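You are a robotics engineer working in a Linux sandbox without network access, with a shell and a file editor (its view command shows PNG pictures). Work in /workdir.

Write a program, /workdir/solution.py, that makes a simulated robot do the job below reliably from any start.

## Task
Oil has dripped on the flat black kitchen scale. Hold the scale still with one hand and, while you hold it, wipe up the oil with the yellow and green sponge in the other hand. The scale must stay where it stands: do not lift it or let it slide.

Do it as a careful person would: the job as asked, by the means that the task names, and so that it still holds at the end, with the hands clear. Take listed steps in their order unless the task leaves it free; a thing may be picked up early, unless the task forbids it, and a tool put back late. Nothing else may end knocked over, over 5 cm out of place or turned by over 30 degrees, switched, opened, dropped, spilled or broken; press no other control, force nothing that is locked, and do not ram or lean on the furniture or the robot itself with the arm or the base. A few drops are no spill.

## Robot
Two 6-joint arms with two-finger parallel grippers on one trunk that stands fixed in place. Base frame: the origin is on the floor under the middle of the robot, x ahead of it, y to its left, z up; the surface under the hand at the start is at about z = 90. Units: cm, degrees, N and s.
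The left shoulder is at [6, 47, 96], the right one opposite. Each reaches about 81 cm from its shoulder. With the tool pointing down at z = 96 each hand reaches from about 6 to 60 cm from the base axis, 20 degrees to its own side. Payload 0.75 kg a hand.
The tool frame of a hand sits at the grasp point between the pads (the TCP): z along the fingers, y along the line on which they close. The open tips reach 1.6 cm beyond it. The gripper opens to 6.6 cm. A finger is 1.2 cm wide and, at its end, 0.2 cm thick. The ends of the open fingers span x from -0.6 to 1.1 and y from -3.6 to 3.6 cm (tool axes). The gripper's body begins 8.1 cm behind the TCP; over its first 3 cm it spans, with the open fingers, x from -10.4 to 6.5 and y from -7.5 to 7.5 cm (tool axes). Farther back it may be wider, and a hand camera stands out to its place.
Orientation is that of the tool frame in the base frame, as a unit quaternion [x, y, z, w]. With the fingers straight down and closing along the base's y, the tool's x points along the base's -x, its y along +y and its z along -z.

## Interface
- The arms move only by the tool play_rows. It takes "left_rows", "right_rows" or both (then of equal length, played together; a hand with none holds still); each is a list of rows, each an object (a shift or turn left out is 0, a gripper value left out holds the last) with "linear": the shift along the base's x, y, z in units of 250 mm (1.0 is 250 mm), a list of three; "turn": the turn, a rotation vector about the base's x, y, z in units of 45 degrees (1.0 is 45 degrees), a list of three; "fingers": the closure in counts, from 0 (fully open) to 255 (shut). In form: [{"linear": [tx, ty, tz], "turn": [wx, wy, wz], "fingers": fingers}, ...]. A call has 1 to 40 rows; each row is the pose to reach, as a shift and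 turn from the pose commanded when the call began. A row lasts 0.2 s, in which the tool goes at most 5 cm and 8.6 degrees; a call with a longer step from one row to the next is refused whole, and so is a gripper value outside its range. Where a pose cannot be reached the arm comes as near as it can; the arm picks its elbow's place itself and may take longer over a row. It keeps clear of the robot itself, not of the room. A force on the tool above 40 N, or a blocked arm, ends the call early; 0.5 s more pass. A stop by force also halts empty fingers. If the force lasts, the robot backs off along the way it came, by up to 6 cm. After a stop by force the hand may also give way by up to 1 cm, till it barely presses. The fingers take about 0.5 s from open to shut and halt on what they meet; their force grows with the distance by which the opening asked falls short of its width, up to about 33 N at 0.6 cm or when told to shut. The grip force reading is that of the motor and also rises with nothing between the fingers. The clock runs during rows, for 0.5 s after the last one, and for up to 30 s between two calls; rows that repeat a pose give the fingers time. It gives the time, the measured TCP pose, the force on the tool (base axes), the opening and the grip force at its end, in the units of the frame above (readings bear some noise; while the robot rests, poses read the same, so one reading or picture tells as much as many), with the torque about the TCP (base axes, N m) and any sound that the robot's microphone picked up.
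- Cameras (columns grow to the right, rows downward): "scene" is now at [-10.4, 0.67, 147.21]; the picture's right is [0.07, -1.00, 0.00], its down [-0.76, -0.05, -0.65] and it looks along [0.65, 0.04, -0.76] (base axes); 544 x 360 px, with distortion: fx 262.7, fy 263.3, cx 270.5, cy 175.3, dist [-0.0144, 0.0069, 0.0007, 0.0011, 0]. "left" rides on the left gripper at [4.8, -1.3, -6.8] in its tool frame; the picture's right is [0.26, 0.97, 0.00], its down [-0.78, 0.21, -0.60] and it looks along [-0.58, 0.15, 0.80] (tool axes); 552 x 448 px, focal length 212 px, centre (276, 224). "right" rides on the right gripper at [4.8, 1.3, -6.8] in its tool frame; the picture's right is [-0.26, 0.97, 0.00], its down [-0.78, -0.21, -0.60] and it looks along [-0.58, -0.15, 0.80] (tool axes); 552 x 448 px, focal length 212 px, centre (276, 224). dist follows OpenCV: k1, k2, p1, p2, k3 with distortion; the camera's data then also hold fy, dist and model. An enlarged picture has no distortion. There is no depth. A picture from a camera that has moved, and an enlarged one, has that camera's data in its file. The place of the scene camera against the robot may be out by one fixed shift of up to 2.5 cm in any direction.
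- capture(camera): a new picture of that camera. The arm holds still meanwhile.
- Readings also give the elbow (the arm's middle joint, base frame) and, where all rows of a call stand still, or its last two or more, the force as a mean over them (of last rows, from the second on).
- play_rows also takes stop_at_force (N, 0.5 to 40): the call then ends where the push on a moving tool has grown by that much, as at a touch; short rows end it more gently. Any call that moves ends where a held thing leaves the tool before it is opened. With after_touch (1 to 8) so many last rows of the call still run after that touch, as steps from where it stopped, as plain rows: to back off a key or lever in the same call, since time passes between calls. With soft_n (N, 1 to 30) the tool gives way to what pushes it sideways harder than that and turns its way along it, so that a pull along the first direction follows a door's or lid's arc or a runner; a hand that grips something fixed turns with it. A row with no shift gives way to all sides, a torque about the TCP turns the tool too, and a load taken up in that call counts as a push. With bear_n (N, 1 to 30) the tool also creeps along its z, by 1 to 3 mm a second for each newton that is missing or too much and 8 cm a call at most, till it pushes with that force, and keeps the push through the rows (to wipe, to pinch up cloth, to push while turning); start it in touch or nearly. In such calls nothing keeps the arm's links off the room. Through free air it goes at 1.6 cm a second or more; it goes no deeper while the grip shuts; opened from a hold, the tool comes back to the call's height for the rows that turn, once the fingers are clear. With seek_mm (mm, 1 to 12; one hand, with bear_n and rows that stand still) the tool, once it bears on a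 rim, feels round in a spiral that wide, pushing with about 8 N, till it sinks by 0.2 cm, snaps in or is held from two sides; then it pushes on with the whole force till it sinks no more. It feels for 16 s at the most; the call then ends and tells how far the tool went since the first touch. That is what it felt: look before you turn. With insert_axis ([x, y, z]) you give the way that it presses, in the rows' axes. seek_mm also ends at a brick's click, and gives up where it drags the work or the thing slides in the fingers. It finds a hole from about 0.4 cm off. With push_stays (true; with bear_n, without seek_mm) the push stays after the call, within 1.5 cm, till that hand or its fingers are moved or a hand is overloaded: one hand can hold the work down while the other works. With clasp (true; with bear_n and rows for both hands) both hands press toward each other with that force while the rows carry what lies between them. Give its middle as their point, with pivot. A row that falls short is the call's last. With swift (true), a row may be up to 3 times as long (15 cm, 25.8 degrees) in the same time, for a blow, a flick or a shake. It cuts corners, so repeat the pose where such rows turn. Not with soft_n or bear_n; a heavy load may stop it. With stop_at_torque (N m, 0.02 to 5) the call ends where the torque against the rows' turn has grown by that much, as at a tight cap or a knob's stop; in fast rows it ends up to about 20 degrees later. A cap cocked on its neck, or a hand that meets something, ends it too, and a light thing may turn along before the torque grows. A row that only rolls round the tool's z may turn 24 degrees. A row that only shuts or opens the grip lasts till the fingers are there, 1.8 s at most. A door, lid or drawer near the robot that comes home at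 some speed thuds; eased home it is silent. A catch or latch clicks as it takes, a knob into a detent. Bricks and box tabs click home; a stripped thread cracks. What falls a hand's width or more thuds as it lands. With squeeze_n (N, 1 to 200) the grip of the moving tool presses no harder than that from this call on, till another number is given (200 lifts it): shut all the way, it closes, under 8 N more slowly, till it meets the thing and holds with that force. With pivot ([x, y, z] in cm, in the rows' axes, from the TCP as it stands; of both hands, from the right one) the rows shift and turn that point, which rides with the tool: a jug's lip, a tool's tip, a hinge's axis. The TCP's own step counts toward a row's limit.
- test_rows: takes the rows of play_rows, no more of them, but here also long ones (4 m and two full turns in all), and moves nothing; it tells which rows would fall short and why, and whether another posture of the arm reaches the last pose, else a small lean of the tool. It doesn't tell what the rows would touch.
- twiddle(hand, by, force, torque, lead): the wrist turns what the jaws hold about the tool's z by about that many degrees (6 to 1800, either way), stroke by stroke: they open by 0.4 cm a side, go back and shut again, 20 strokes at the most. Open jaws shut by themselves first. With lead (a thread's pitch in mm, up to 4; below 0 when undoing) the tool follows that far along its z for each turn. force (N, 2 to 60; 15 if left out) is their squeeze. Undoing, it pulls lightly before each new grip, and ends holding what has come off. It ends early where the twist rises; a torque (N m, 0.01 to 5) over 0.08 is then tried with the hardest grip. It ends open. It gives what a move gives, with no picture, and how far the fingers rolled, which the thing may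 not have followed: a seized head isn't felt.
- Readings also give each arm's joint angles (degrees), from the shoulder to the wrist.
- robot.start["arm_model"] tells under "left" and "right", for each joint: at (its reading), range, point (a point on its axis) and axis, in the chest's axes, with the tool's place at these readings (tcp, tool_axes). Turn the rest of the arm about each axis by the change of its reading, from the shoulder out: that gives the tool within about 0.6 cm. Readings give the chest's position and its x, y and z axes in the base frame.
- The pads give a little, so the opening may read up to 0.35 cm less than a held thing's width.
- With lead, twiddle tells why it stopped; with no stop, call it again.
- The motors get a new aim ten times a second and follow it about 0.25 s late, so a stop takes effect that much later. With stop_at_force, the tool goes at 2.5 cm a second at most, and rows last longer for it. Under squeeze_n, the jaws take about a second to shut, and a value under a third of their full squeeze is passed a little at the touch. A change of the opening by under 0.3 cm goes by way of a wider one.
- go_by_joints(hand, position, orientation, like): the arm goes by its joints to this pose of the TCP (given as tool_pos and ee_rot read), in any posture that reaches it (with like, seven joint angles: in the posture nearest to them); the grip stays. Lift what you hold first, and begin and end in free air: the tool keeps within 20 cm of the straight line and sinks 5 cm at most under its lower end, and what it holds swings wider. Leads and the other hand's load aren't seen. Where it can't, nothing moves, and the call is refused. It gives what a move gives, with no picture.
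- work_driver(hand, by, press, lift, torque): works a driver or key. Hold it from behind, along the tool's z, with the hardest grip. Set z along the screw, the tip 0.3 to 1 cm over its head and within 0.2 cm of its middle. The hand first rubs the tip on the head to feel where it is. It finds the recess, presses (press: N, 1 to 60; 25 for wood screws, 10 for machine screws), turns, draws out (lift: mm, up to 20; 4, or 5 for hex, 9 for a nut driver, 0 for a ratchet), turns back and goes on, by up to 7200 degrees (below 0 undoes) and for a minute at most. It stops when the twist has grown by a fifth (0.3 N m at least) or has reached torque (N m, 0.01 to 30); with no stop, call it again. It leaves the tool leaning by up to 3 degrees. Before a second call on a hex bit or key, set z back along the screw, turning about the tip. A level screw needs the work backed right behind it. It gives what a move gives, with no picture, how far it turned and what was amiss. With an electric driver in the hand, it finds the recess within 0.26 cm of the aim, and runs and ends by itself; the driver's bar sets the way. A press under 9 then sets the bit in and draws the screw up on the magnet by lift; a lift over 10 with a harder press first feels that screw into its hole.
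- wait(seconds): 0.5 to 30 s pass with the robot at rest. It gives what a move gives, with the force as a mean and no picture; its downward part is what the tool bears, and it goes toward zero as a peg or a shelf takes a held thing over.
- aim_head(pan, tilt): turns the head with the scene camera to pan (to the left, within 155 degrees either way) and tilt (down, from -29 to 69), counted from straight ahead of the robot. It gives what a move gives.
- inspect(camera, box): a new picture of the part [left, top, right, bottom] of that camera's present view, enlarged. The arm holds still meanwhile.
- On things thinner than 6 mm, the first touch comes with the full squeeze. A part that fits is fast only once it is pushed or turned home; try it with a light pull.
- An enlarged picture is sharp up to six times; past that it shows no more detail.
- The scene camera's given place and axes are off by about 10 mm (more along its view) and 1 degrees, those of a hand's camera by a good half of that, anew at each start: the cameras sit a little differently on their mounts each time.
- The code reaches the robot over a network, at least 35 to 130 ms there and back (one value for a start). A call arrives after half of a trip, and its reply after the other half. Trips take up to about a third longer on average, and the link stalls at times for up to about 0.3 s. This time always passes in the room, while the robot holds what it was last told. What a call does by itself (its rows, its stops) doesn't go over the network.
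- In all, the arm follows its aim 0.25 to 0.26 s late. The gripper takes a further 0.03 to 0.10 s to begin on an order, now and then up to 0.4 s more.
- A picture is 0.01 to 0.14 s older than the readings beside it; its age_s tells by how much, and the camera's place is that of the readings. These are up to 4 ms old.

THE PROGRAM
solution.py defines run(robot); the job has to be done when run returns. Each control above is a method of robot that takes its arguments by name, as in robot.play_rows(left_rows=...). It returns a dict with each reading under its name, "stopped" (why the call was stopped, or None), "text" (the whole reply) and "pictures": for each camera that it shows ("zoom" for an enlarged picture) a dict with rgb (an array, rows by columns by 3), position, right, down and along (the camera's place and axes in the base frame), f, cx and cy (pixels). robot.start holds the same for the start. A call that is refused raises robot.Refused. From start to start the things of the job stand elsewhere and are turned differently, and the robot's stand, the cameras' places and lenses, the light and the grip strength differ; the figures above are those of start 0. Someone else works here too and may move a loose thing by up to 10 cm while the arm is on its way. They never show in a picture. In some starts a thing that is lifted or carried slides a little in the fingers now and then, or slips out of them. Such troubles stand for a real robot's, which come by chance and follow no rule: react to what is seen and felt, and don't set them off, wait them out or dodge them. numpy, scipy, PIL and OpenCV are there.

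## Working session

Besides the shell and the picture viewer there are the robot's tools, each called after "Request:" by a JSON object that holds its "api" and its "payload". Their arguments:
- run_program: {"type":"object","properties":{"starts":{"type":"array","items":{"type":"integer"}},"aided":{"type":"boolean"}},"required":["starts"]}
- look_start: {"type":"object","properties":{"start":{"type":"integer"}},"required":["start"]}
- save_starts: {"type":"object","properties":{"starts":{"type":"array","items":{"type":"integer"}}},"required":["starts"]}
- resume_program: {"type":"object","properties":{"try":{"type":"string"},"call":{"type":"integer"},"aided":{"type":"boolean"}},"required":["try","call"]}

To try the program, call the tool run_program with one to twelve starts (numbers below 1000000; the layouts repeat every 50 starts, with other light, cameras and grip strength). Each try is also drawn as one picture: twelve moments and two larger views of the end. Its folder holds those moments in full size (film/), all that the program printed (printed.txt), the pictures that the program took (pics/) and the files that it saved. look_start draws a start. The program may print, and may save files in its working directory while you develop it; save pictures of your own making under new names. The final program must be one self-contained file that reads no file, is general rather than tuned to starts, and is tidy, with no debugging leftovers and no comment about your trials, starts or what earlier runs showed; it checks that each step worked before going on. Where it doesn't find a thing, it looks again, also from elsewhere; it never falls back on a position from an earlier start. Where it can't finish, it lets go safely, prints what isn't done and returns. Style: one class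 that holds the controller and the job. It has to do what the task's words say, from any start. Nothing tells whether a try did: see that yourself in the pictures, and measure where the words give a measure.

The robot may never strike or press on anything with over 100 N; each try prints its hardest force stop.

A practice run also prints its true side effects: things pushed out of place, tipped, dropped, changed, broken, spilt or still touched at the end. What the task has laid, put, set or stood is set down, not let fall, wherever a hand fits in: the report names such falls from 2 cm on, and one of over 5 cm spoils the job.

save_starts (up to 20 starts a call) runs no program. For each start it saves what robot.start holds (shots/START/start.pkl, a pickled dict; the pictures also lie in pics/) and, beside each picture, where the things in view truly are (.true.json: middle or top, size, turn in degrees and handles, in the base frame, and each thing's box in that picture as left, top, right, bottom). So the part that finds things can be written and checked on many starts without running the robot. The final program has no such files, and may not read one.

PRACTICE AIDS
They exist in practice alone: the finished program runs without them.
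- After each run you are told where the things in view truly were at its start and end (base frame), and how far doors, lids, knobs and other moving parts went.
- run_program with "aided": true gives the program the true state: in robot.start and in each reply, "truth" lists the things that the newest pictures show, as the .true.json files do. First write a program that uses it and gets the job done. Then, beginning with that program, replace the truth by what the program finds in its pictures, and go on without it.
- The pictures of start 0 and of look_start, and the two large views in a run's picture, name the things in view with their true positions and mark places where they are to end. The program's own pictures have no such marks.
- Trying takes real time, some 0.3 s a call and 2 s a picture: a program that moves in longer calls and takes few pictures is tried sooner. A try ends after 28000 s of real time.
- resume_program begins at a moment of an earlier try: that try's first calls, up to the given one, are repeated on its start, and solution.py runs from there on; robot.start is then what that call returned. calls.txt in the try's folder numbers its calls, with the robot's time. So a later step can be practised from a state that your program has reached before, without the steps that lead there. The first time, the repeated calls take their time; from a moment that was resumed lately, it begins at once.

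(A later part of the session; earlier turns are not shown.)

```bash
cd /workdir && cat dev/mk.sh && wc -l dev/core.py dev/plan.py dev/job.py solution.py && cat dev/job.py
```

```text
#!/bin/sh
cd /workdir; cat dev/core.py dev/plan.py dev/job.py > dev/all.py; grep -v '#DBG' dev/all.py > dev/clean.py
case "$1" in clean) cp dev/clean.py solution.py;; peek) cat dev/all.py dev/debug.py > solution.py;; *) cat dev/clean.py dev/debug.py > solution.py;; esac
python -c "import ast;ast.parse(open('solution.py').read())"; wc -l solution.py
   374 dev/core.py
   169 dev/plan.py
   484 dev/job.py
  1090 solution.py
  2117 total


class Job:
    """Holds the scale down with the left hand and wipes it with the sponge in the right.

    Where the oil is beyond the right arm's reach the hands swap parts, and the right one hands the sponge over.
    """

    def __init__(self, robot):
        self.robot = robot
        self.state = robot.start
        self.mount = {}
        self.scene = None
        self.scale_seen = None
        self.scale = None
        self.stain = None
        self.holder = 'left'
        self.holder_body = np.zeros((0, 3))
        self.hand = 'right'  # the hand that has the sponge in its charge
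        self.tilt = None
        self.home = {}  # the sponge as each hand first found it
        self.carrying = False
        self.held_azimuth = None

    # Controller

    def position(self, hand):
        return np.array(self.state[f'{hand}_tool_pos'], float)

    def rotation(self, hand):
        return Rot.from_quat(self.state[f'{hand}_ee_rot'])

    def azimuth(self):
        """Which way the fingers with the sponge lean."""
        return bearing(self.rotation(self.hand).apply([0, 1, 0])) - 90

    def gap(self, hand):
        return self.state[f'{hand}_finger_gap']

    def holding(self):
        return bool(self.state.get(f'{self.holder}_still pressing with'))

    def play(self, hand, rows, **options):
        self.state = self.robot.play_rows(**{f'{hand}_rows': rows}, **options)
        if self.carrying:
            self.held_azimuth = self.azimuth()
            if self.gap(self.hand) < EMPTY_GAP:
                self.carrying = False
                raise RuntimeError('the sponge slipped out of the fingers')
        if self.state['stopped']:
            raise RuntimeError(f"the {hand} hand was stopped: {self.state['stopped']}")

    def move(self, hand, position, rot, pace=3.0, within=0.5, tries=3, **grip):
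        """Goes straight to a pose and makes up for what the soft joints leave undone."""
        position = reachable(hand, position, rot)
        for _ in range(tries):
            shift = position - self.position(hand)
            twist = (rot * self.rotation(hand).inv()).as_rotvec(degrees=True)
            count = min(39, int(max(np.linalg.norm(shift) / pace, np.linalg.norm(twist) / 6.5)) + 1)
            self.play(hand, [{'linear': (t * shift / 25).tolist(), 'turn': (t * twist / 45).tolist(), **grip}
                             for t in [*np.arange(1, count + 1) / count, 1]])
            miss = np.linalg.norm(position - self.position(hand))
            if miss < within:
                return
        if miss > 4:
            raise RuntimeError(f'the {hand} hand did not get where it was sent')

    def press(self, hand, force, path, **options):
        """Bears down with a force while following a path of shifts."""
        rows = [{'linear': (np.asarray(shift) / 25).tolist()} for shift in path]
        self.play(hand, rows, bear_n=force, insert_axis=[0, 0, -1], **options)

    def rise(self, hand, height):
        x, y, z = self.position(hand)
        if z < height - 0.6:
            self.move(hand, np.array([x, y, height]), self.rotation(hand), pace=1.5, within=0.8, tries=4)

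    def park(self, hand):
        """Takes an empty hand up and to its side."""
        if hand == self.hand and self.gap(hand) < OPENING - 0.3:
            self.play(hand, [{'fingers': 0}] * 3)
        self.rise(hand, TABLE_Z + 12)
        turned = (self.rotation(hand) * pointing(0, 0).inv()).magnitude() > 0.1
        if turned or np.linalg.norm(self.position(hand) - PARK[hand]) > 2:
            self.move(hand, PARK[hand], pointing(0, 0), within=2, fingers=0)

    def make_way(self):
        """The left hand gets to the sponge's place only with the right one out of the way."""
        if self.hand == 'left':
            self.park('right')

    # Seeing

    def picture(self, camera):
        return self.robot.capture(camera=camera)['pictures'][camera]

    def look(self, hand):
        return hand_view(self.picture(hand), self.position(hand), self.rotation(hand), self.mount[hand], self.gap(hand))

    def views(self, hand):
        """Views of the worktop from one place after another."""
        for pan, tilt in HEAD_AIMS:
            self.robot.aim_head(pan=pan, tilt=tilt)
            self.scene = self.picture('scene')
            yield self.scene
        self.move(hand, LOOKOUT[hand], pointing(0, 0), within=2)
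        view = self.look(hand)
        self.park(hand)
        yield view

    def close_view(self, at):
        middle = project(self.scene, at)
        half = np.array([20, 13.3]) * self.scene['f'] / ((at - self.scene['position']) @ self.scene['along'])
        box = np.clip([middle - half, middle + half], 0, self.scene['rgb'].shape[1::-1])
        return self.robot.inspect(camera='scene', box=box.astype(int).ravel().tolist())['pictures']['zoom']

    def locate_scale(self):
        for view in self.views(self.holder):
            fit = find_scale(view, (44, 5), (20, 32), range(0, 360, 5))
            if fit['score'] > 0.75:
                fit = fit_scale(self.close_view(fit['pose'][:3]), fit['pose'])
                if fit['score'] < 0.5:
                    continue
                self.scale_seen = fit['pose']
                self.scale = np.array([*fit['pose'][:2], SCALE_TOP, fit['pose'][3]])
                patches = find_oil(fit)
                if self.stain is None and patches and len(patches[0]) > 100:
                    self.stain = patches[0]
                if self.stain is not None:
                    return
        raise RuntimeError('no scale with oil on it was found')

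    def sponge_area(self):
        return 38, self.scale[1] + 10 * SIDE[self.hand]

    def locate_sponge(self):
        """The sponge's pose; None if it is not seen lying flat."""
        for view in self.views(self.hand):
            fit = find_sponge(view, self.sponge_area(), 42)
            if fit and fit['score'] > 0.7:
                return np.array([*fit['pose'][:2], SPONGE_TOP, fit['pose'][3]])
        return None

    def oil_left(self):
        """What is left of the oil; also makes sure that the scale stands where it stood."""
        fit = fit_scale(self.close_view(self.scale_seen[:3]), self.scale_seen)
        if fit['score'] < 0.4 or np.linalg.norm(fit['pose'][:2] - self.scale_seen[:2]) > 1.5:
            self.park(self.holder)
            raise RuntimeError('the scale is not seen where it stood')
        stain = cKDTree(self.stain)
        return [patch for patch in find_oil(fit) if stain.query(patch)[0].min() < 1.5]

    # The job

    def prepare(self):
        """Parks the hands, measures how their cameras sit and gives each its part."""
        for hand in PARK:
            if hand not in self.mount:
                self.park(hand)
                shift, score = calibrate(self.picture(hand), self.position(hand), self.rotation(hand), self.gap(hand))
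                self.mount[hand] = shift if score > 0.5 else np.zeros(3)
        if self.tilt is None:
            self.locate_scale()
            if np.linalg.norm(self.stain_middle() - SHOULDER['right']) > WIPING_REACH:
                self.holder, self.tilt = 'right', HAND_OVER_TILT

    def stain_middle(self):
        return place(self.scale, (self.stain.min(0) + self.stain.max(0)) / 2)

    def hold_scale(self):
        """Sets the shut fingers on the scale near its rim and leaves them pressing down."""
        hand = self.holder
        if self.carrying:
            self.stand_by()
        else:
            self.park(self.hand)
        self.park(hand)
        self.locate_scale()
        pose, oil, far = self.scale, self.stain_middle(), None
        spot, rot = choose_hold(hand, pose, oil, self.tilt or choose_tilt(self.hand, oil), self.scene['position'])
        offset = -FINGERTIP * rot.apply(UP)
        for height in (13, 6):
            self.move(hand, place(pose, spot) + offset + height * UP, rot, within=1)
            view, yaws = self.look(hand), pose[3] + np.arange(-8, 9, 4)
            fit = fit_scale(view, pose, far['tip']) if far else find_scale(view, pose, (6, 6), yaws)
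            if fit['score'] < 0.5 or abs(fit['pose'][2] - SCALE_TOP) > 2.5:
                raise RuntimeError(f'the {hand} camera does not see the scale where it was expected')
            far = far or fit  # the view of the whole outline gives the better height
            pose = np.array([*fit['pose'][:2], far['pose'][2], fit['pose'][3]])
        self.play(hand, [{'fingers': 255}] * 3)
        touch = place(pose, spot) + offset
        self.move(hand, touch + 1.2 * UP, rot, pace=1.2, within=0.4)
        self.press(hand, HOLD_N, np.zeros((14, 3)), push_stays=True)
        if not self.holding() or not -1.1 < self.position(hand)[2] - touch[2] < 1.9:
            self.park(hand)
            raise RuntimeError(f'the {hand} fingers did not come to rest on the scale')
        self.scale = np.array([*pose[:2], SCALE_TOP, pose[3]])
        self.holder_body = self.position(hand) + rot.apply(gripper(0))
        self.tilt = self.tilt or choose_tilt(self.hand, self.stain_middle())

    def sighted(self, sponge, fit):
        """The sponge, brought up to date with a fit from the hand's present pose."""
        yaw = sponge['pose'][3] + wrap(fit['pose'][3] - sponge['pose'][3], 180)
        return {**sponge, 'pose': np.array([*fit['pose'][:3], yaw]), 'tip': fit['tip'],
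                'axis': self.rotation(self.hand).apply(UP)}

    def expected(self, sponge):
        """The pose in which the hand's camera should now see the sponge."""
        return sponge['pose'] - [*drift(sponge, self.rotation(self.hand)), 0]

    def search_sponge(self, sponge):
        """Finds the sponge with the hand's camera, near where it should lie."""
        fit = find_sponge(self.look(self.hand), sponge['pose'], 14)
        if not fit or fit['score'] < 0.6 or np.linalg.norm((fit['pose'] - sponge['pose'])[:2]) > 5:
            raise RuntimeError('the sponge does not lie where it was expected')
        return self.sighted(sponge, fit)

    def follow_sponge(self, sponge):
        """Looks at the sponge from close by; it has to lie flat and very nearly as expected."""
        expected = self.expected(sponge)
        fit = fit_sponge(self.look(self.hand), expected, sponge['tip'])
        if not lies_flat(fit, sponge, expected[2]) or np.any(np.abs(fit['pose'] - expected) > [2.5, 2.5, 1.2, 25]):
            raise RuntimeError('the sponge has moved or tipped')
        return self.sighted(sponge, fit)

    def lean_of(self, sponge):
        """By how many degrees the sponge has been tipped toward a flank since it was last sighted."""
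        fit = fit_sponge(self.look(self.hand), self.expected(sponge), sponge['tip'])
        return (fit['tip'] - sponge['tip']) @ heading(sponge['pose'][3])[:2]

    def roll_in_grip(self):
        return sponge_roll(self.picture(self.hand), self.azimuth())

    def tip_height(self, sponge):
        """How high the leading fingertip is above the sponge's top."""
        finger = (tipping(sponge['tip']) * self.rotation(self.hand)).apply(leading_tip(sponge['side']))
        return self.position(self.hand)[2] + finger[2] - self.expected(sponge)[2]

    def move_beside(self, sponge, way, **options):
        self.move(self.hand, *aimed(sponge, *beside(sponge, *way)), **options)

    def edge_in(self, sponge, ways):
        """Takes the leading fingertip along in short steps, never upward: that would tip the sponge."""
        for height, aside, roll in ways:
            self.move_beside(sponge, (min(height, self.tip_height(sponge)), aside, roll), pace=0.3, tries=1)

    def sink(self, sponge, height):
        """Lowers the leading fingertip to a height above the sponge's top, without passing it."""
        for _ in range(5):
            excess = self.tip_height(sponge) - height
            if excess < 0.3 or self.state[f'{self.hand}_contact_force'][2] > BLOCKED_N:
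                return
            self.play(self.hand, [{'linear': [0, 0, -0.8 * excess * t / 25]} for t in (1 / 3, 2 / 3, 1, 1)])

    def rake(self, point, way, rot, path):
        """Takes both fingertips along a path, given as distances along a way and heights from a point."""
        for along, height in path:
            position = point + along * way + height * UP - FINGERTIP * rot.apply(UP)
            self.move(self.hand, position, rot, pace=0.7, tries=1)

    def draw_near(self, sponge, distance):
        """Hooks two fingertips behind the sponge's far side and slides it toward the robot."""
        middle, yaw = sponge['pose'][:3], sponge['pose'][3]
        quarters = round((bearing(middle - SHOULDER[self.hand]) / 2 - yaw) / 90)
        azimuth, half = yaw + 90 * quarters, SPONGE_SIZE[quarters % 2] / 2
        out = heading(azimuth)
        rot = pointing(azimuth, least_tilt(self.hand, middle + (half + 2) * out + 4 * UP, azimuth, 28))
        self.move(self.hand, middle + 6 * UP, rot, within=1, fingers=150)
        self.rake(self.search_sponge(sponge)['pose'][:3] + half * out, out, rot,
                  ((2.8, 3), (2.8, 1), (2, -0.6), (1.5, -1.2), (1.6 - distance / 2, -1.4), (1.6 - distance, -1.6),
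                   (3 - distance, -1), (3.5 - distance, 4)))

    def topple_sponge(self):
        """Pushes a sponge that stands on its flank over, so that it lies green side up again."""
        near = find_colours(self.scene, self.sponge_area(), (16, 42))
        if near is None:
            raise RuntimeError('the sponge was not found')
        radial = bearing(near - SHOULDER[self.hand])
        self.move(self.hand, near - 2 * heading(radial) + 13 * UP, pointing(radial, 0), within=1.5)
        standing = find_standing_sponge(self.look(self.hand), near)
        if standing is None:
            raise RuntimeError('the sponge was not found')
        middle, way = standing
        azimuth = radial + wrap(bearing(way) - radial, 180)
        rot = pointing(azimuth, least_tilt(self.hand, middle + 4 * heading(azimuth), azimuth, 28))
        self.move(self.hand, middle + 7 * UP, rot, within=1, fingers=150)
        self.rake(middle, way, rot, ((-4.5, 3), (-4.5, -1), (0, -1.2), (4, -1), (4, 3)))

    def hover_over_sponge(self):
        """Finds the sponge from afar, brings the open hand over it and looks again."""
        self.make_way()
        self.park(self.hand)
        pose = self.locate_sponge()
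        if pose is None:
            self.topple_sponge()
            raise RuntimeError('the sponge did not lie flat')
        scale = place(self.scale, block(*[(-side / 2, side / 2) for side in SCALE_SIZE], (0, 0)))
        obstacles = cKDTree(np.concatenate([scale, self.holder_body]) if self.holding() else scale)
        sponge = choose_grasp(self.hand, pose, self.tilt, obstacles, self.held_azimuth)
        self.move_beside(sponge, HOVER[0], within=1.5)
        return self.search_sponge(sponge)

    def approach_sponge(self):
        """Hovers over the sponge, after drawing it nearer if it lies too far back."""
        for _ in range(3):
            sponge = self.hover_over_sponge()
            self.home.setdefault(self.hand, sponge)
            excess = too_far(self.hand, sponge)
            if excess <= 0:
                return sponge
            self.draw_near(sponge, min(excess + 1.5, 6))
        raise RuntimeError('the sponge lies too far back')

    def take_sponge(self):
        """Pinches the sponge across its width and lifts it a little.

        The fingers open barely wider than the sponge, so one comes down beside it first and nudges it along,
        which leaves all the room to the other. The slanting run-up takes the slack out of the joints.
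        """
        sponge = self.approach_sponge()
        for way in HOVER[1:]:
            self.move_beside(sponge, way, pace=1.2, within=0.6, tries=2)
            sponge = self.follow_sponge(sponge)
        self.edge_in(sponge, RUN_UP)
        self.sink(sponge, RUN_UP[-1][0])
        self.edge_in(sponge, NUDGE)
        sponge = self.follow_sponge(nudged(sponge))
        self.edge_in(sponge, LEVEL_OUT)
        if abs(self.lean_of(sponge)) > 1.7:
            self.edge_in(sponge, RUN_UP[::-1])
            raise RuntimeError("a finger caught the sponge's edge")
        self.sink(sponge, -GRIP_DEPTH - 0.15)
        self.play(self.hand, [{'fingers': 255}] * 3, squeeze_n=SQUEEZE_N)
        if self.gap(self.hand) < FIRM_GAP:
            raise RuntimeError("the fingers did not close on the sponge's flanks")
        self.carrying = True
        self.rise(self.hand, max(CARRY_Z, self.position(self.hand)[2] + 4))
        roll = self.roll_in_grip()
        if roll is None or abs(roll) > 32 or not FIRM_GAP < self.gap(self.hand) < 5.8:
            self.set_down(sponge)
            raise RuntimeError('the sponge did not sit well in the fingers')

    def set_down(self, sponge):
        """Stands the sponge on its front edge and lets go, so that it sinks back flat; gives it as it then lies.

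        A sponge that sits rolled in the grip is levelled first, and turned against the swing it makes as it lands.
        """
        self.make_way()
        azimuth = sponge['pose'][3]
        position, rot = beside(sponge, -GRIP_DEPTH, (OPENING - SPONGE_SIZE[1]) / 2, 0)
        self.move(self.hand, *aimed(sponge, position + 4 * UP, rot), pace=2, within=1.5)
        edge = sponge['pose'][:3] + SPONGE_SIZE[0] / 2 * heading(azimuth) - (SPONGE_TOP - TABLE_Z) * UP
        roll = np.clip(0.6 * (self.roll_in_grip() or 0), -40, 40)
        dip = turn(np.clip(roll, -12, 12)) * about(azimuth + 90, DIP) * about(azimuth, -roll)
        position, rot = edge + dip.apply(position - edge), dip * rot
        self.move(self.hand, *aimed(sponge, position + 2.2 * UP, rot), pace=2, within=1)
        self.move(self.hand, *aimed(sponge, position + 0.3 * UP, rot), pace=0.8, tries=1)
        self.sink(sponge, (position + rot.apply(leading_tip(sponge['side'])) - sponge['pose'][:3])[2])
        return self.let_go(sponge)

    def let_go(self, sponge):
        """Opens the fingers and lifts them off. A sponge that clings to one is shed by sliding down its flank."""
        self.carrying = False
        self.play(self.hand, [{'fingers': 0}] * 4)
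        for attempt in range(5):
            fit = self.lift_off(sponge)
            if fit:
                return self.sighted(sponge, fit)
            self.sink(sponge, -GRIP_DEPTH)
            if attempt:
                self.play(self.hand, [{'turn': (roll * heading(sponge['pose'][3]) / 45).tolist()} for roll in ROCKING])
        raise RuntimeError('the sponge does not come off the fingers')

    def lift_off(self, sponge):
        """Lifts the open fingers in steps; gives the sponge's fit, or None as soon as it does not lie flat."""
        for height in (-0.6, 1.5, 4.5):
            self.rise(self.hand, self.position(self.hand)[2] + height - self.tip_height(sponge))
            view, expected = self.look(self.hand), self.expected(sponge)
            fit = fit_sponge(view, expected, sponge['tip'])
            if not lies_flat(fit, sponge, expected[2]):
                fit = find_sponge(view, expected, 10)
            if not lies_flat(fit, sponge, expected[2]):
                return None
        return fit

    def hand_over(self):
        """Lays the sponge down between the arms and gives it into the other hand's charge."""
        if not self.carrying:
            self.take_sponge()
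        self.set_down(resting_place(laid(self.home[self.hand], *HAND_OVER, -90 * SIDE[self.hand]), self.scale))
        self.park(self.hand)
        self.hand, self.held_azimuth = OTHER[self.hand], None

    def wipe_azimuth(self):
        return bearing(self.stain_middle() - SHOULDER[self.hand])

    def stand_by(self):
        """Holds the sponge over the free worktop beside the scale, out of the head camera's way."""
        self.rise(self.hand, CARRY_Z)
        position = np.array([*(self.scale[:2] + STAND_BY[self.hand]), CARRY_Z])
        self.move(self.hand, position, pointing(self.wipe_azimuth(), self.tilt), pace=2, within=1)

    def wipe_round(self, patch):
        """Rubs the sponge once over the stain, shifted toward a patch of oil and clear of the button."""
        azimuth, middle = self.wipe_azimuth(), self.stain_middle()
        rot = pointing(azimuth, self.tilt)
        toward = place(self.scale, (patch.min(0) + patch.max(0)) / 2) - middle
        corners = middle + toward * min(1, 1.5 / (np.linalg.norm(toward) + 1e-6)) + wiping_path(self.hand, azimuth)
        away = corners - place(self.scale, np.array([*BUTTON_AT, 0]))
        lack = np.maximum(2.8 - outside(turn(-azimuth).apply(away), SPONGE_SIZE, SPONGE_CORNER), 0)
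        corners += away * (lack / np.linalg.norm(away, axis=1))[:, None]
        corners = np.array([reachable(self.hand, np.array([x, y, WIPE_Z]), rot) for x, y, _ in corners])
        self.move(self.hand, corners[0] + (CARRY_Z - WIPE_Z) * UP, rot, pace=2, within=1)
        self.move(self.hand, corners[0] + 0.7 * UP, rot, pace=1, within=0.7)
        if not self.holding():
            raise RuntimeError(f'the {self.holder} hand no longer holds the scale')
        self.press(self.hand, WIPE_N, np.zeros((8, 3)))
        self.press(self.hand, WIPE_N, pieces(corners, 0.8)[:, 1] - corners[0])

    def clean_scale(self):
        """Wipes until no oil is seen, and once more for the film that is too thin to see."""
        self.prepare()
        if self.hand == self.holder:
            self.hand_over()
        if self.hand == 'right' and not self.holding():
            self.hold_scale()
        if not self.carrying:
            self.take_sponge()
        if not self.holding():
            self.hold_scale()
        looked_clean = False
        for _ in range(7):
            self.stand_by()
            patches = self.oil_left()
            if looked_clean and not patches:
                return
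            looked_clean = not patches
            if self.gap(self.hand) < FIRM_GAP:
                self.set_down(resting_place(self.home[self.hand], self.scale))
                raise RuntimeError('the sponge has slid in the fingers')
            self.wipe_round(patches[0] if patches else self.stain)
        raise RuntimeError('oil is still seen on the scale')

    def return_sponge(self):
        """Sets the sponge down where it lay, and looks that it stayed there."""
        if not self.home:
            return
        if self.hand == 'left':
            self.hand_over()
        home = self.home['right']
        if not self.carrying:
            if in_place(self.hover_over_sponge(), home):
                return
            self.take_sponge()
        self.stand_by()
        if not in_place(self.set_down(resting_place(home, self.scale)), home):
            raise RuntimeError('the sponge does not lie as it lay')

    def clear_hands(self):
        """Takes both hands away; a sponge that is still held is first set down beside the scale."""
        if self.carrying:
            self.carrying = False
            self.rise(self.hand, CARRY_Z)
            self.set_down(laid(self.home[self.hand], *(self.scale[:2] + STAND_BY[self.hand]), self.wipe_azimuth()))
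        self.park(OTHER[self.hand])
        self.park(self.hand)

    def run(self):
        for step, attempts, what in ((self.clean_scale, 8, 'wiping up the oil'),
                                     (self.return_sponge, 6, 'putting the sponge back'),
                                     (self.clear_hands, 4, 'taking the hands away')):
            for _ in range(attempts):
                try:
                    step()
                    print(f'Done: {what}.')
                    break
                except (RuntimeError, self.robot.Refused) as setback:
                    print(f'Setback: {setback}.')
            else:
                print(f'Not done: {what}.')


def run(robot):
    Job(robot).run()
```

```bash
cd /workdir && cat dev/core.py
```

```text
"""Holds a kitchen scale down with one hand and wipes the oil off it with a sponge in the other.

Units are cm, degrees and N. A pose of the scale or the sponge is (x, y, z, yaw) of the middle of its top.
A hand's camera is tipped by a few degrees against its reading; that "tip" is fitted along with each pose.
"""
import cv2
import numpy as np
from scipy import ndimage
from scipy.optimize import least_squares
from scipy.spatial import cKDTree
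from scipy.spatial.transform import Rotation as Rot

UP = np.array([0.0, 0.0, 1.0])

# The worktop and the things on it; places on the scale are in its own frame.
TABLE_Z = 90.0
BACK_ROW_X = 53.0
SPONGE_SIZE, SPONGE_CORNER, SPONGE_TOP, SCOURER = (9.0, 6.0), 0.8, TABLE_Z + 3.2, 0.7
SCALE_SIZE, SCALE_CORNER, SCALE_TOP = (17.0, 22.0), 2.0, TABLE_Z + 1.8
DISPLAY_AT, DISPLAY_SIZE = (0.0, -8.5), (6.05, 2.45)
BUTTON_AT = (5.5, -8.6)

# The robot; FINGER is the outline of a fingertip in the tool frame.
FINGER = np.array([[1.05, 0.86, -0.4], [0.62, 0.03, 1.6], [-0.35, 0.0, 1.5], [-1.3, 0.25, -1.4]])
FINGERTIP, OPENING, WRIST, LINK = 1.6, 6.6, 20.0, 30.3
REACH, EASY_REACH, WIPING_REACH = 58.5, 57.8, 75.5
SIDE, OTHER = {'left': 1, 'right': -1}, {'left': 'right', 'right': 'left'}
SHOULDER = {'left': np.array([6.0, 47.0, 96.0]), 'right': np.array([6.0, -47.0, 96.0])}
PARK = {'left': np.array([28.0, 33.0, 110.0]), 'right': np.array([28.0, -40.0, 110.0])}
LOOKOUT = {'left': np.array([28.0, 16.0, 114.0]), 'right': np.array([28.0, -20.0, 114.0])}
HEAD_AIMS = ((-5, 47), (-25, 52), (15, 42))

# Holding, gripping and letting go.
HOLD_N, WIPE_N, SQUEEZE_N, BLOCKED_N = 10, 2, 9, 18
GRIP_DEPTH, GRIP_BACK = 2.4, 0.9
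EMPTY_GAP, FIRM_GAP = 0.25, 2.8
DIP = 30
ROCKING = (5, 10, 10, 5, 0, -5, -10, -10, -5, 0, 0)
HAND_OVER, HAND_OVER_TILT = (32.0, 0.0), 40

# The leading fingertip's way to the sponge: height above its top, distance from its flank, roll of the hand.
HOVER = ((8, 1.5, 20), (4, 2.6, 20), (1.3, 2.6, 20))
RUN_UP = ((0.2, 1.7, 20), (-0.6, 0.8, 20))
NUDGE = ((-0.6, -0.3, 18), (-0.7, -0.9, 13))
LEVEL_OUT = ((-0.7, -0.2, 11), (-0.9, -0.8, 4), (-1.3, -1.1, 0))

# Wiping. SWEEP is the hand's way over the stain: along the way it leans, and away from its own side.
# It has no forward stroke, in which the leaning fingertips would dig in.
WIPE_Z = SCALE_TOP + 2.5
CARRY_Z = WIPE_Z + 3.0
STAND_BY = {'left': np.array([-7.0, 20.0]), 'right': np.array([-7.0, -20.0])}
SWEEP = np.array([[0, -2, 0], [0, 1.5, 0], [-2.5, 3.3, 0], [-4, 3.3, 0], [-4, -2, 0]])


# Geometry

def turn(degrees):
    return Rot.from_euler('z', degrees, degrees=True)


def heading(degrees):
    return turn(degrees).apply([1.0, 0.0, 0.0])


def bearing(vector):
    return np.degrees(np.arctan2(vector[1], vector[0]))


def wrap(degrees, period=360):
    return (degrees + period / 2) % period - period / 2


def about(azimuth, degrees):
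    """A turn about a level axis."""
    return Rot.from_rotvec(degrees * heading(azimuth), degrees=True)


def tipping(tip):
    return Rot.from_rotvec([tip[0], tip[1], 0], degrees=True)


def pointing(azimuth, tilt, roll=0.0):
    """The attitude of a hand whose fingers lean from straight down toward an azimuth."""
    return Rot.from_euler('ZYZ', [azimuth, 180 - tilt, roll], degrees=True)


def place(pose, points):
    """Takes points from a thing's own frame to the base frame."""
    return points @ turn(pose[3]).as_matrix().T + pose[:3]


def grid(half_x, half_y, cell):
    x, y = (np.arange(-round(h / cell), round(h / cell) + 1) * cell for h in (half_x, half_y))
    return np.stack([*np.meshgrid(x, y), np.zeros((len(y), len(x)))], -1)


def block(*spans, cell=1.0):
    """Points that fill a box."""
    return np.stack(np.meshgrid(*[np.linspace(a, b, int((b - a) / cell) + 2) for a, b in spans]), -1).reshape(-1, 3)


def outside(points, size, corner, at=(0.0, 0.0)):
    """Signed distance from a rounded rectangle."""
    q = np.abs(points[..., :2] - at) - np.array(size) / 2 + corner
    return np.linalg.norm(np.maximum(q, 0), axis=-1) + np.minimum(q.max(-1), 0) - corner


def pieces(line, length):
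    """Cuts a line of points into segments of about a length."""
    points = [a + (b - a) * t for a, b in zip(line[:-1], line[1:])
              for t in np.linspace(0, 1, max(1, round(np.linalg.norm(b - a) / length)), endpoint=False)]
    points.append(line[-1])
    return np.stack([points[:-1], points[1:]], 1)


def rim(size, corner, length, at=(0.0, 0.0)):
    """The outline of a rounded rectangle, in segments."""
    line = [np.append((np.array(size) / 2 - corner) * sign + at, 0) + corner * heading(90 * k + a)
            for k, sign in enumerate([(1, 1), (-1, 1), (-1, -1), (1, -1)]) for a in (0, 30, 60, 90)]
    return pieces(np.array(line + line[:1]), length)


# Pictures

def project(view, points):
    ray = points - view['position']
    depth = np.maximum(ray @ view['along'], 0.1)
    x, y = ray @ view['right'] / depth, ray @ view['down'] / depth
    if view.get('dist') is not None:
        k1, k2, p1, p2 = view['dist'][:4]
        r2 = x * x + y * y
        gain = 1 + k1 * r2 + k2 * r2 * r2
        x, y = x * gain + 2 * p1 * x * y + p2 * (r2 + 2 * x * x), y * gain + p1 * (r2 + 2 * y * y) + 2 * p2 * x * y
    return np.stack([view['cx'] + view['f'] * x, view['cy'] + view.get('fy', view['f']) * y], -1) - 0.5


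def sample(image, pixels):
    """The image's values at these pixels; NaN outside it."""
    pixels = np.clip(pixels, -1e4, 1e4).astype(np.float32)
    return cv2.remap(image.astype(np.float32), pixels[..., 0], pixels[..., 1], cv2.INTER_LINEAR,
                     borderMode=cv2.BORDER_CONSTANT, borderValue=(np.nan,) * 3)


def tipped(view, tip):
    """The view of a camera that is tipped about its hand's grasp point."""
    r = tipping(tip)
    pivot = view.get('tcp', view['position'])
    return {**view, 'position': pivot + r.apply(view['position'] - pivot),
            **{k: r.apply(view[k]) for k in ('right', 'down', 'along')}}


def faces(view, pose, border, slope):
    """Which segments of a thing's border have their side wall turned toward the camera."""
    ends = place(np.array(pose), border)
    normal = np.cross(ends[:, 1] - ends[:, 0], UP)
    ray = view['position'] - ends.mean(1)
    return (normal * ray).sum(1) / np.linalg.norm(normal, axis=1) > slope * ray[:, 2]


def fit_edges(feature, draw, guess, spread, reaches, step):
    """Fits the pixel segments draw(params) to where the feature falls, from their inner side, by a step or more.

    Gives the parameters and the share of the visible segments that lie on such an edge.
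    """
    feature = cv2.GaussianBlur(feature.astype(np.float32), (0, 0), 0.7)
    guess = params = np.array(guess, float)
    for reach in reaches:
        ends = draw(params)
        middle, run = ends.mean(1), ends[:, 1] - ends[:, 0]
        normal = run[:, ::-1] * [-1, 1] / (np.linalg.norm(run, axis=1, keepdims=True) + 1e-9)
        shifts = np.arange(-reach - 1.5, reach + 1.6, 0.5)
        profile = sample(feature, middle[:, None] + shifts[:, None] * normal[:, None])
        drop = np.nan_to_num(profile[:, :-6] - profile[:, 6:])
        seen = np.isfinite(profile[:, len(shifts) // 2])
        peak = drop.max(1, keepdims=True)
        offset = shifts[3:-3][drop.argmax(1)][:, None]
        weight = np.maximum(drop - 0.6 * peak, 0) * (np.abs(shifts[3:-3] - offset) <= 2) + 1e-9
        offset = (weight * shifts[3:-3]).sum(1) / weight.sum(1)
        use = seen & (peak[:, 0] > step)
        if use.sum() < 12:
            return params, 0.0
        goal = middle + offset[:, None] * normal

        def miss(p):
            return ((draw(p).mean(1) - goal) * normal).sum(1)[use]

        soft = max(0.7, reach / 4)
        params = least_squares(lambda p: np.r_[np.arcsinh(miss(p) / soft), 2 * (p - guess) / spread], params,
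                               x_scale=spread, loss='soft_l1', max_nfev=15).x
    return params, (np.abs(miss(params)) < 1.5).sum() / seen.sum()


def fit_pose(view, feature, edges, guess, reaches, step):
    """Fits a thing's pose, and the tip of a hand's camera, to the thing's edges."""
    spread = np.array([3, 3, 1.5, 10, 4, 4] if 'tcp' in view else [3, 3, 1.5, 10, 0.01, 0.01], float)
    p, score = fit_edges(feature, lambda p: project(tipped(view, p[4:]), place(p, edges)), guess, spread, reaches, step)
    return {'pose': p[:4], 'tip': p[4:], 'score': score, 'view': tipped(view, p[4:])}


def finger_lines(gap):
    return [(FINGER + [0, gap / 2, 0]) * [1, side, 1] for side in (1, -1)]


def calibrate(picture, tcp, rot, gap):
    """Shift of a hand camera on its mount (tool axes), from where it sees the fingertips."""
    a, b = finger_lines(gap)
    edges = np.concatenate([pieces(a, 0.12), pieces(b[::-1], 0.12)])
    matrix = rot.as_matrix()
    dark = -np.log(picture['rgb'].max(2) + 20.0)
    smooth = cv2.GaussianBlur(dark.astype(np.float32), (0, 0), 1.5)

    def draw(shift):
        return project(picture, tcp + (edges - shift) @ matrix.T)

    def contrast(shift):
        ends = draw(shift)
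        run = ends[:, 1] - ends[:, 0]
        normal = 3 * run[:, ::-1] * [-1, 1] / np.linalg.norm(run, axis=1, keepdims=True)
        inner, outer = sample(smooth, np.stack([ends.mean(1) - normal, ends.mean(1) + normal]))
        return np.nansum(np.clip(inner - outer, -0.5, 0.5))

    axis = np.arange(-1.2, 1.21, 0.2)
    guess = max((np.array([x, y, z]) for x in axis for y in axis for z in axis[::2]), key=contrast)
    return fit_edges(dark, draw, guess, np.full(3, 0.5), (6, 4, 2, 2), 0.15)


def hand_view(picture, tcp, rot, shift, gap):
    """A hand camera's picture with its place corrected and the fingers blanked out."""
    view = {**picture, 'position': picture['position'] + rot.apply(shift), 'tcp': tcp}
    hidden = np.zeros(picture['rgb'].shape[:2], np.uint8)
    for line in finger_lines(gap):
        a, b, c, d = project(view, tcp + rot.apply(line))
        cv2.fillPoly(hidden, [np.int32([b + 12 * (a - b), b, c, c + 12 * (d - c)])], 1)
    hidden = cv2.dilate(hidden, np.ones((13, 13), np.uint8))
    view['rgb'] = np.where(hidden[..., None], np.nan, picture['rgb']).astype(np.float32)
    return view


def green_and_yellow(rgb):
    r, g, b = np.moveaxis(cv2.GaussianBlur(rgb, (0, 0), 1), -1, 0)
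    return np.uint8((g > 1.25 * r + 3) & (g > 1.15 * b + 3)), np.uint8((r > 0.9 * g) & (g > 1.5 * b + 5))


def colours_on(view, plane):
    return green_and_yellow(np.nan_to_num(sample(view['rgb'], project(view, plane))))


def fit_sponge(view, guess, tip=(0, 0)):
    """Refines the pose of the sponge's top from the outline of its green layer."""
    border = rim(SPONGE_SIZE, SPONGE_CORNER, 0.3)
    edges = border - SCOURER * UP * faces(view, guess, border, 0.1)[:, None, None]
    green = view['rgb'][..., 1].astype(np.float32) - view['rgb'][..., 0]
    return fit_pose(view, green, edges, [*guess, *tip], (24, 16, 10, 6, 3, 2), 8)


def find_sponge(view, near, radius):
    """The best fit among the green patches of about a sponge's size, or None."""
    cell = 0.2
    plane = grid(radius, radius, cell) + [near[0], near[1], SPONGE_TOP]
    count, labels, stats, _ = cv2.connectedComponentsWithStats(colours_on(view, plane)[0])
    areas = stats[:, cv2.CC_STAT_AREA] * cell ** 2 / np.prod(SPONGE_SIZE)
    found = []
    for k in range(1, count):
        if 0.3 < areas[k] < 3:
            (x, y), (w, h), yaw = cv2.minAreaRect(plane[labels == k][:, :2].astype(np.float32))
            for across in (w < h, w >= h):
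                found.append(fit_sponge(view, [x, y, SPONGE_TOP, yaw + 90 * across]))
                if found[-1]['score'] > 0.8:
                    break
    return max(found, key=lambda fit: fit['score'], default=None)


def largest_patch(mask, least):
    """The largest connected part of a mask; None if it has fewer cells than the least."""
    count, labels, stats, _ = cv2.connectedComponentsWithStats(mask)
    areas = stats[1:, cv2.CC_STAT_AREA]
    return labels == 1 + areas.argmax() if count > 1 and areas.max() >= least else None


def find_seam(green, yellow):
    """The mask of the longest seam between the sponge's layers, or None."""
    kernel = np.ones((9, 9), np.uint8)
    return largest_patch(cv2.dilate(green, kernel) & cv2.dilate(yellow, kernel), 400)


def main_bearing(points):
    """The direction of a line through the points, up to half a turn."""
    return wrap(bearing(np.linalg.svd(points - points.mean(0), full_matrices=False)[2][0]), 180)


def sponge_roll(picture, azimuth):
    """Roll of a sponge between the fingers; None if its seam is not seen."""
    seam = find_seam(*green_and_yellow(picture['rgb']))
    if seam is None:
        return None
    rows, cols = np.nonzero(seam)
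    rays = (picture['along'] * picture['f'] + np.outer(cols - picture['cx'], picture['right'])
            + np.outer(rows - picture['cy'], picture['down']))
    rays = turn(-azimuth).apply(rays)
    return main_bearing(rays[:, 1:] / np.maximum(rays[:, :1], 1))


def find_colours(view, near, spans):
    """About where a large patch of the sponge's colours is seen, or None."""
    plane = grid(*spans, 0.2) + [near[0], near[1], SPONGE_TOP]
    green, yellow = colours_on(view, plane)
    patch = largest_patch(green | yellow, 1000)
    return None if patch is None else plane[patch].mean(0)


def find_standing_sponge(view, near):
    """The seam's middle on top of a sponge that stands on its flank and the way its yellow side faces, or None."""
    plane = grid(12, 12, 0.1) + [near[0], near[1], TABLE_Z + SPONGE_SIZE[1]]
    green, yellow = colours_on(view, plane)
    seam = find_seam(green, yellow)
    if seam is None:
        return None
    middle, across = plane[seam].mean(0), heading(main_bearing(plane[seam]) + 90)
    return middle, across * np.sign(across @ (plane[seam & (yellow > 0)].mean(0) - middle))


def fit_scale(view, guess, tip=(0, 0)):
    """Refines the pose of the scale's top from its far edges and its display."""
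    border = rim(SCALE_SIZE, SCALE_CORNER, 0.6)
    edges = np.concatenate([border[~faces(view, guess, border, 0.02)],
                            rim(DISPLAY_SIZE, 0.01, 0.3, DISPLAY_AT)[:, ::-1]])
    return fit_pose(view, -np.log(view['rgb'][..., 1] + 20.0), edges, [*guess, *tip], (16, 10, 6, 3, 2), 0.25)


def match_scale(view, near, spans, yaws):
    """For each yaw the pose at which a dark slab with a bright display matches the picture; the best comes first."""
    cell = 0.4
    plane = grid(spans[0] + 16, spans[1] + 16, cell) + [near[0], near[1], SCALE_TOP]
    flat = sample(np.log(view['rgb'][..., 1] + 20.0), project(view, plane))
    dark, bright = np.nanpercentile(flat, [5, 85])
    flat = np.nan_to_num(np.clip((flat - (dark + bright) / 2) / (bright - dark) * 4, -1, 1)).astype(np.float32)
    matches = []
    for yaw in yaws:
        local = grid(16, 16, cell) @ turn(yaw).as_matrix()
        gap, display = outside(local, SCALE_SIZE, SCALE_CORNER), outside(local, DISPLAY_SIZE, 0, DISPLAY_AT)
        pattern = np.select([display < 0, display < 1.2, gap < 0, gap < 3], [10, -5, -1, 1]).astype(np.float32)
        _, score, _, (col, row) = cv2.minMaxLoc(cv2.matchTemplate(flat, pattern, cv2.TM_CCORR))
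        matches.append((score / np.abs(pattern).sum(), [*plane[row + len(local) // 2, col + len(local) // 2], yaw]))
    return [pose for _, pose in sorted(matches, reverse=True)]


def find_scale(view, near, spans, yaws):
    """The best fit among a few well-matching poses that are turned differently."""
    found = []
    for guess in match_scale(view, near, spans, yaws):
        if all(abs(wrap(guess[3] - fit['pose'][3])) > 30 for fit in found):
            found.append(fit_scale(view, guess))
            if found[-1]['score'] > 0.8 or len(found) == 4:
                break
    return max(found, key=lambda fit: fit['score'])


def find_oil(fit):
    """The yellowish patches and shiny drops on the scale's top, largest first, as points in the scale's frame."""
    cell, view = 0.1, fit['view']
    local = grid(SCALE_SIZE[0] / 2, SCALE_SIZE[1] / 2, cell)
    platform = (outside(local, SCALE_SIZE, SCALE_CORNER) < -1) & (local[..., 1] > DISPLAY_AT[1] + 2.2)
    top = np.nan_to_num(sample(view['rgb'], project(view, place(fit['pose'], local))))
    rgb = cv2.GaussianBlur(top, (0, 0), 1.5)
    tint = (rgb[..., 1] - rgb[..., 2]) / (rgb.mean(2) + 10)
    tint -= np.median(tint[platform])
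    noise = 1.48 * np.median(np.abs(tint[platform]))
    shine = cv2.GaussianBlur(np.log(top.mean(2) + 10), (0, 0), 0.5)
    shine -= ndimage.median_filter(shine, 15)
    lettering, sponge = ndimage.maximum_filter(shine > 0.7, 11), ndimage.maximum_filter(tint > 0.3, 11)
    drops = ndimage.binary_opening(shine > 0.12, np.ones((3, 3))) & ~lettering
    labels, count = ndimage.label(platform & ~sponge & (drops | (tint > max(0.05, 4 * noise))))
    patches = sorted((local[labels == k + 1] for k in range(count)), key=len, reverse=True)
    return [patch for patch in patches if len(patch) * cell ** 2 > 0.08]
```

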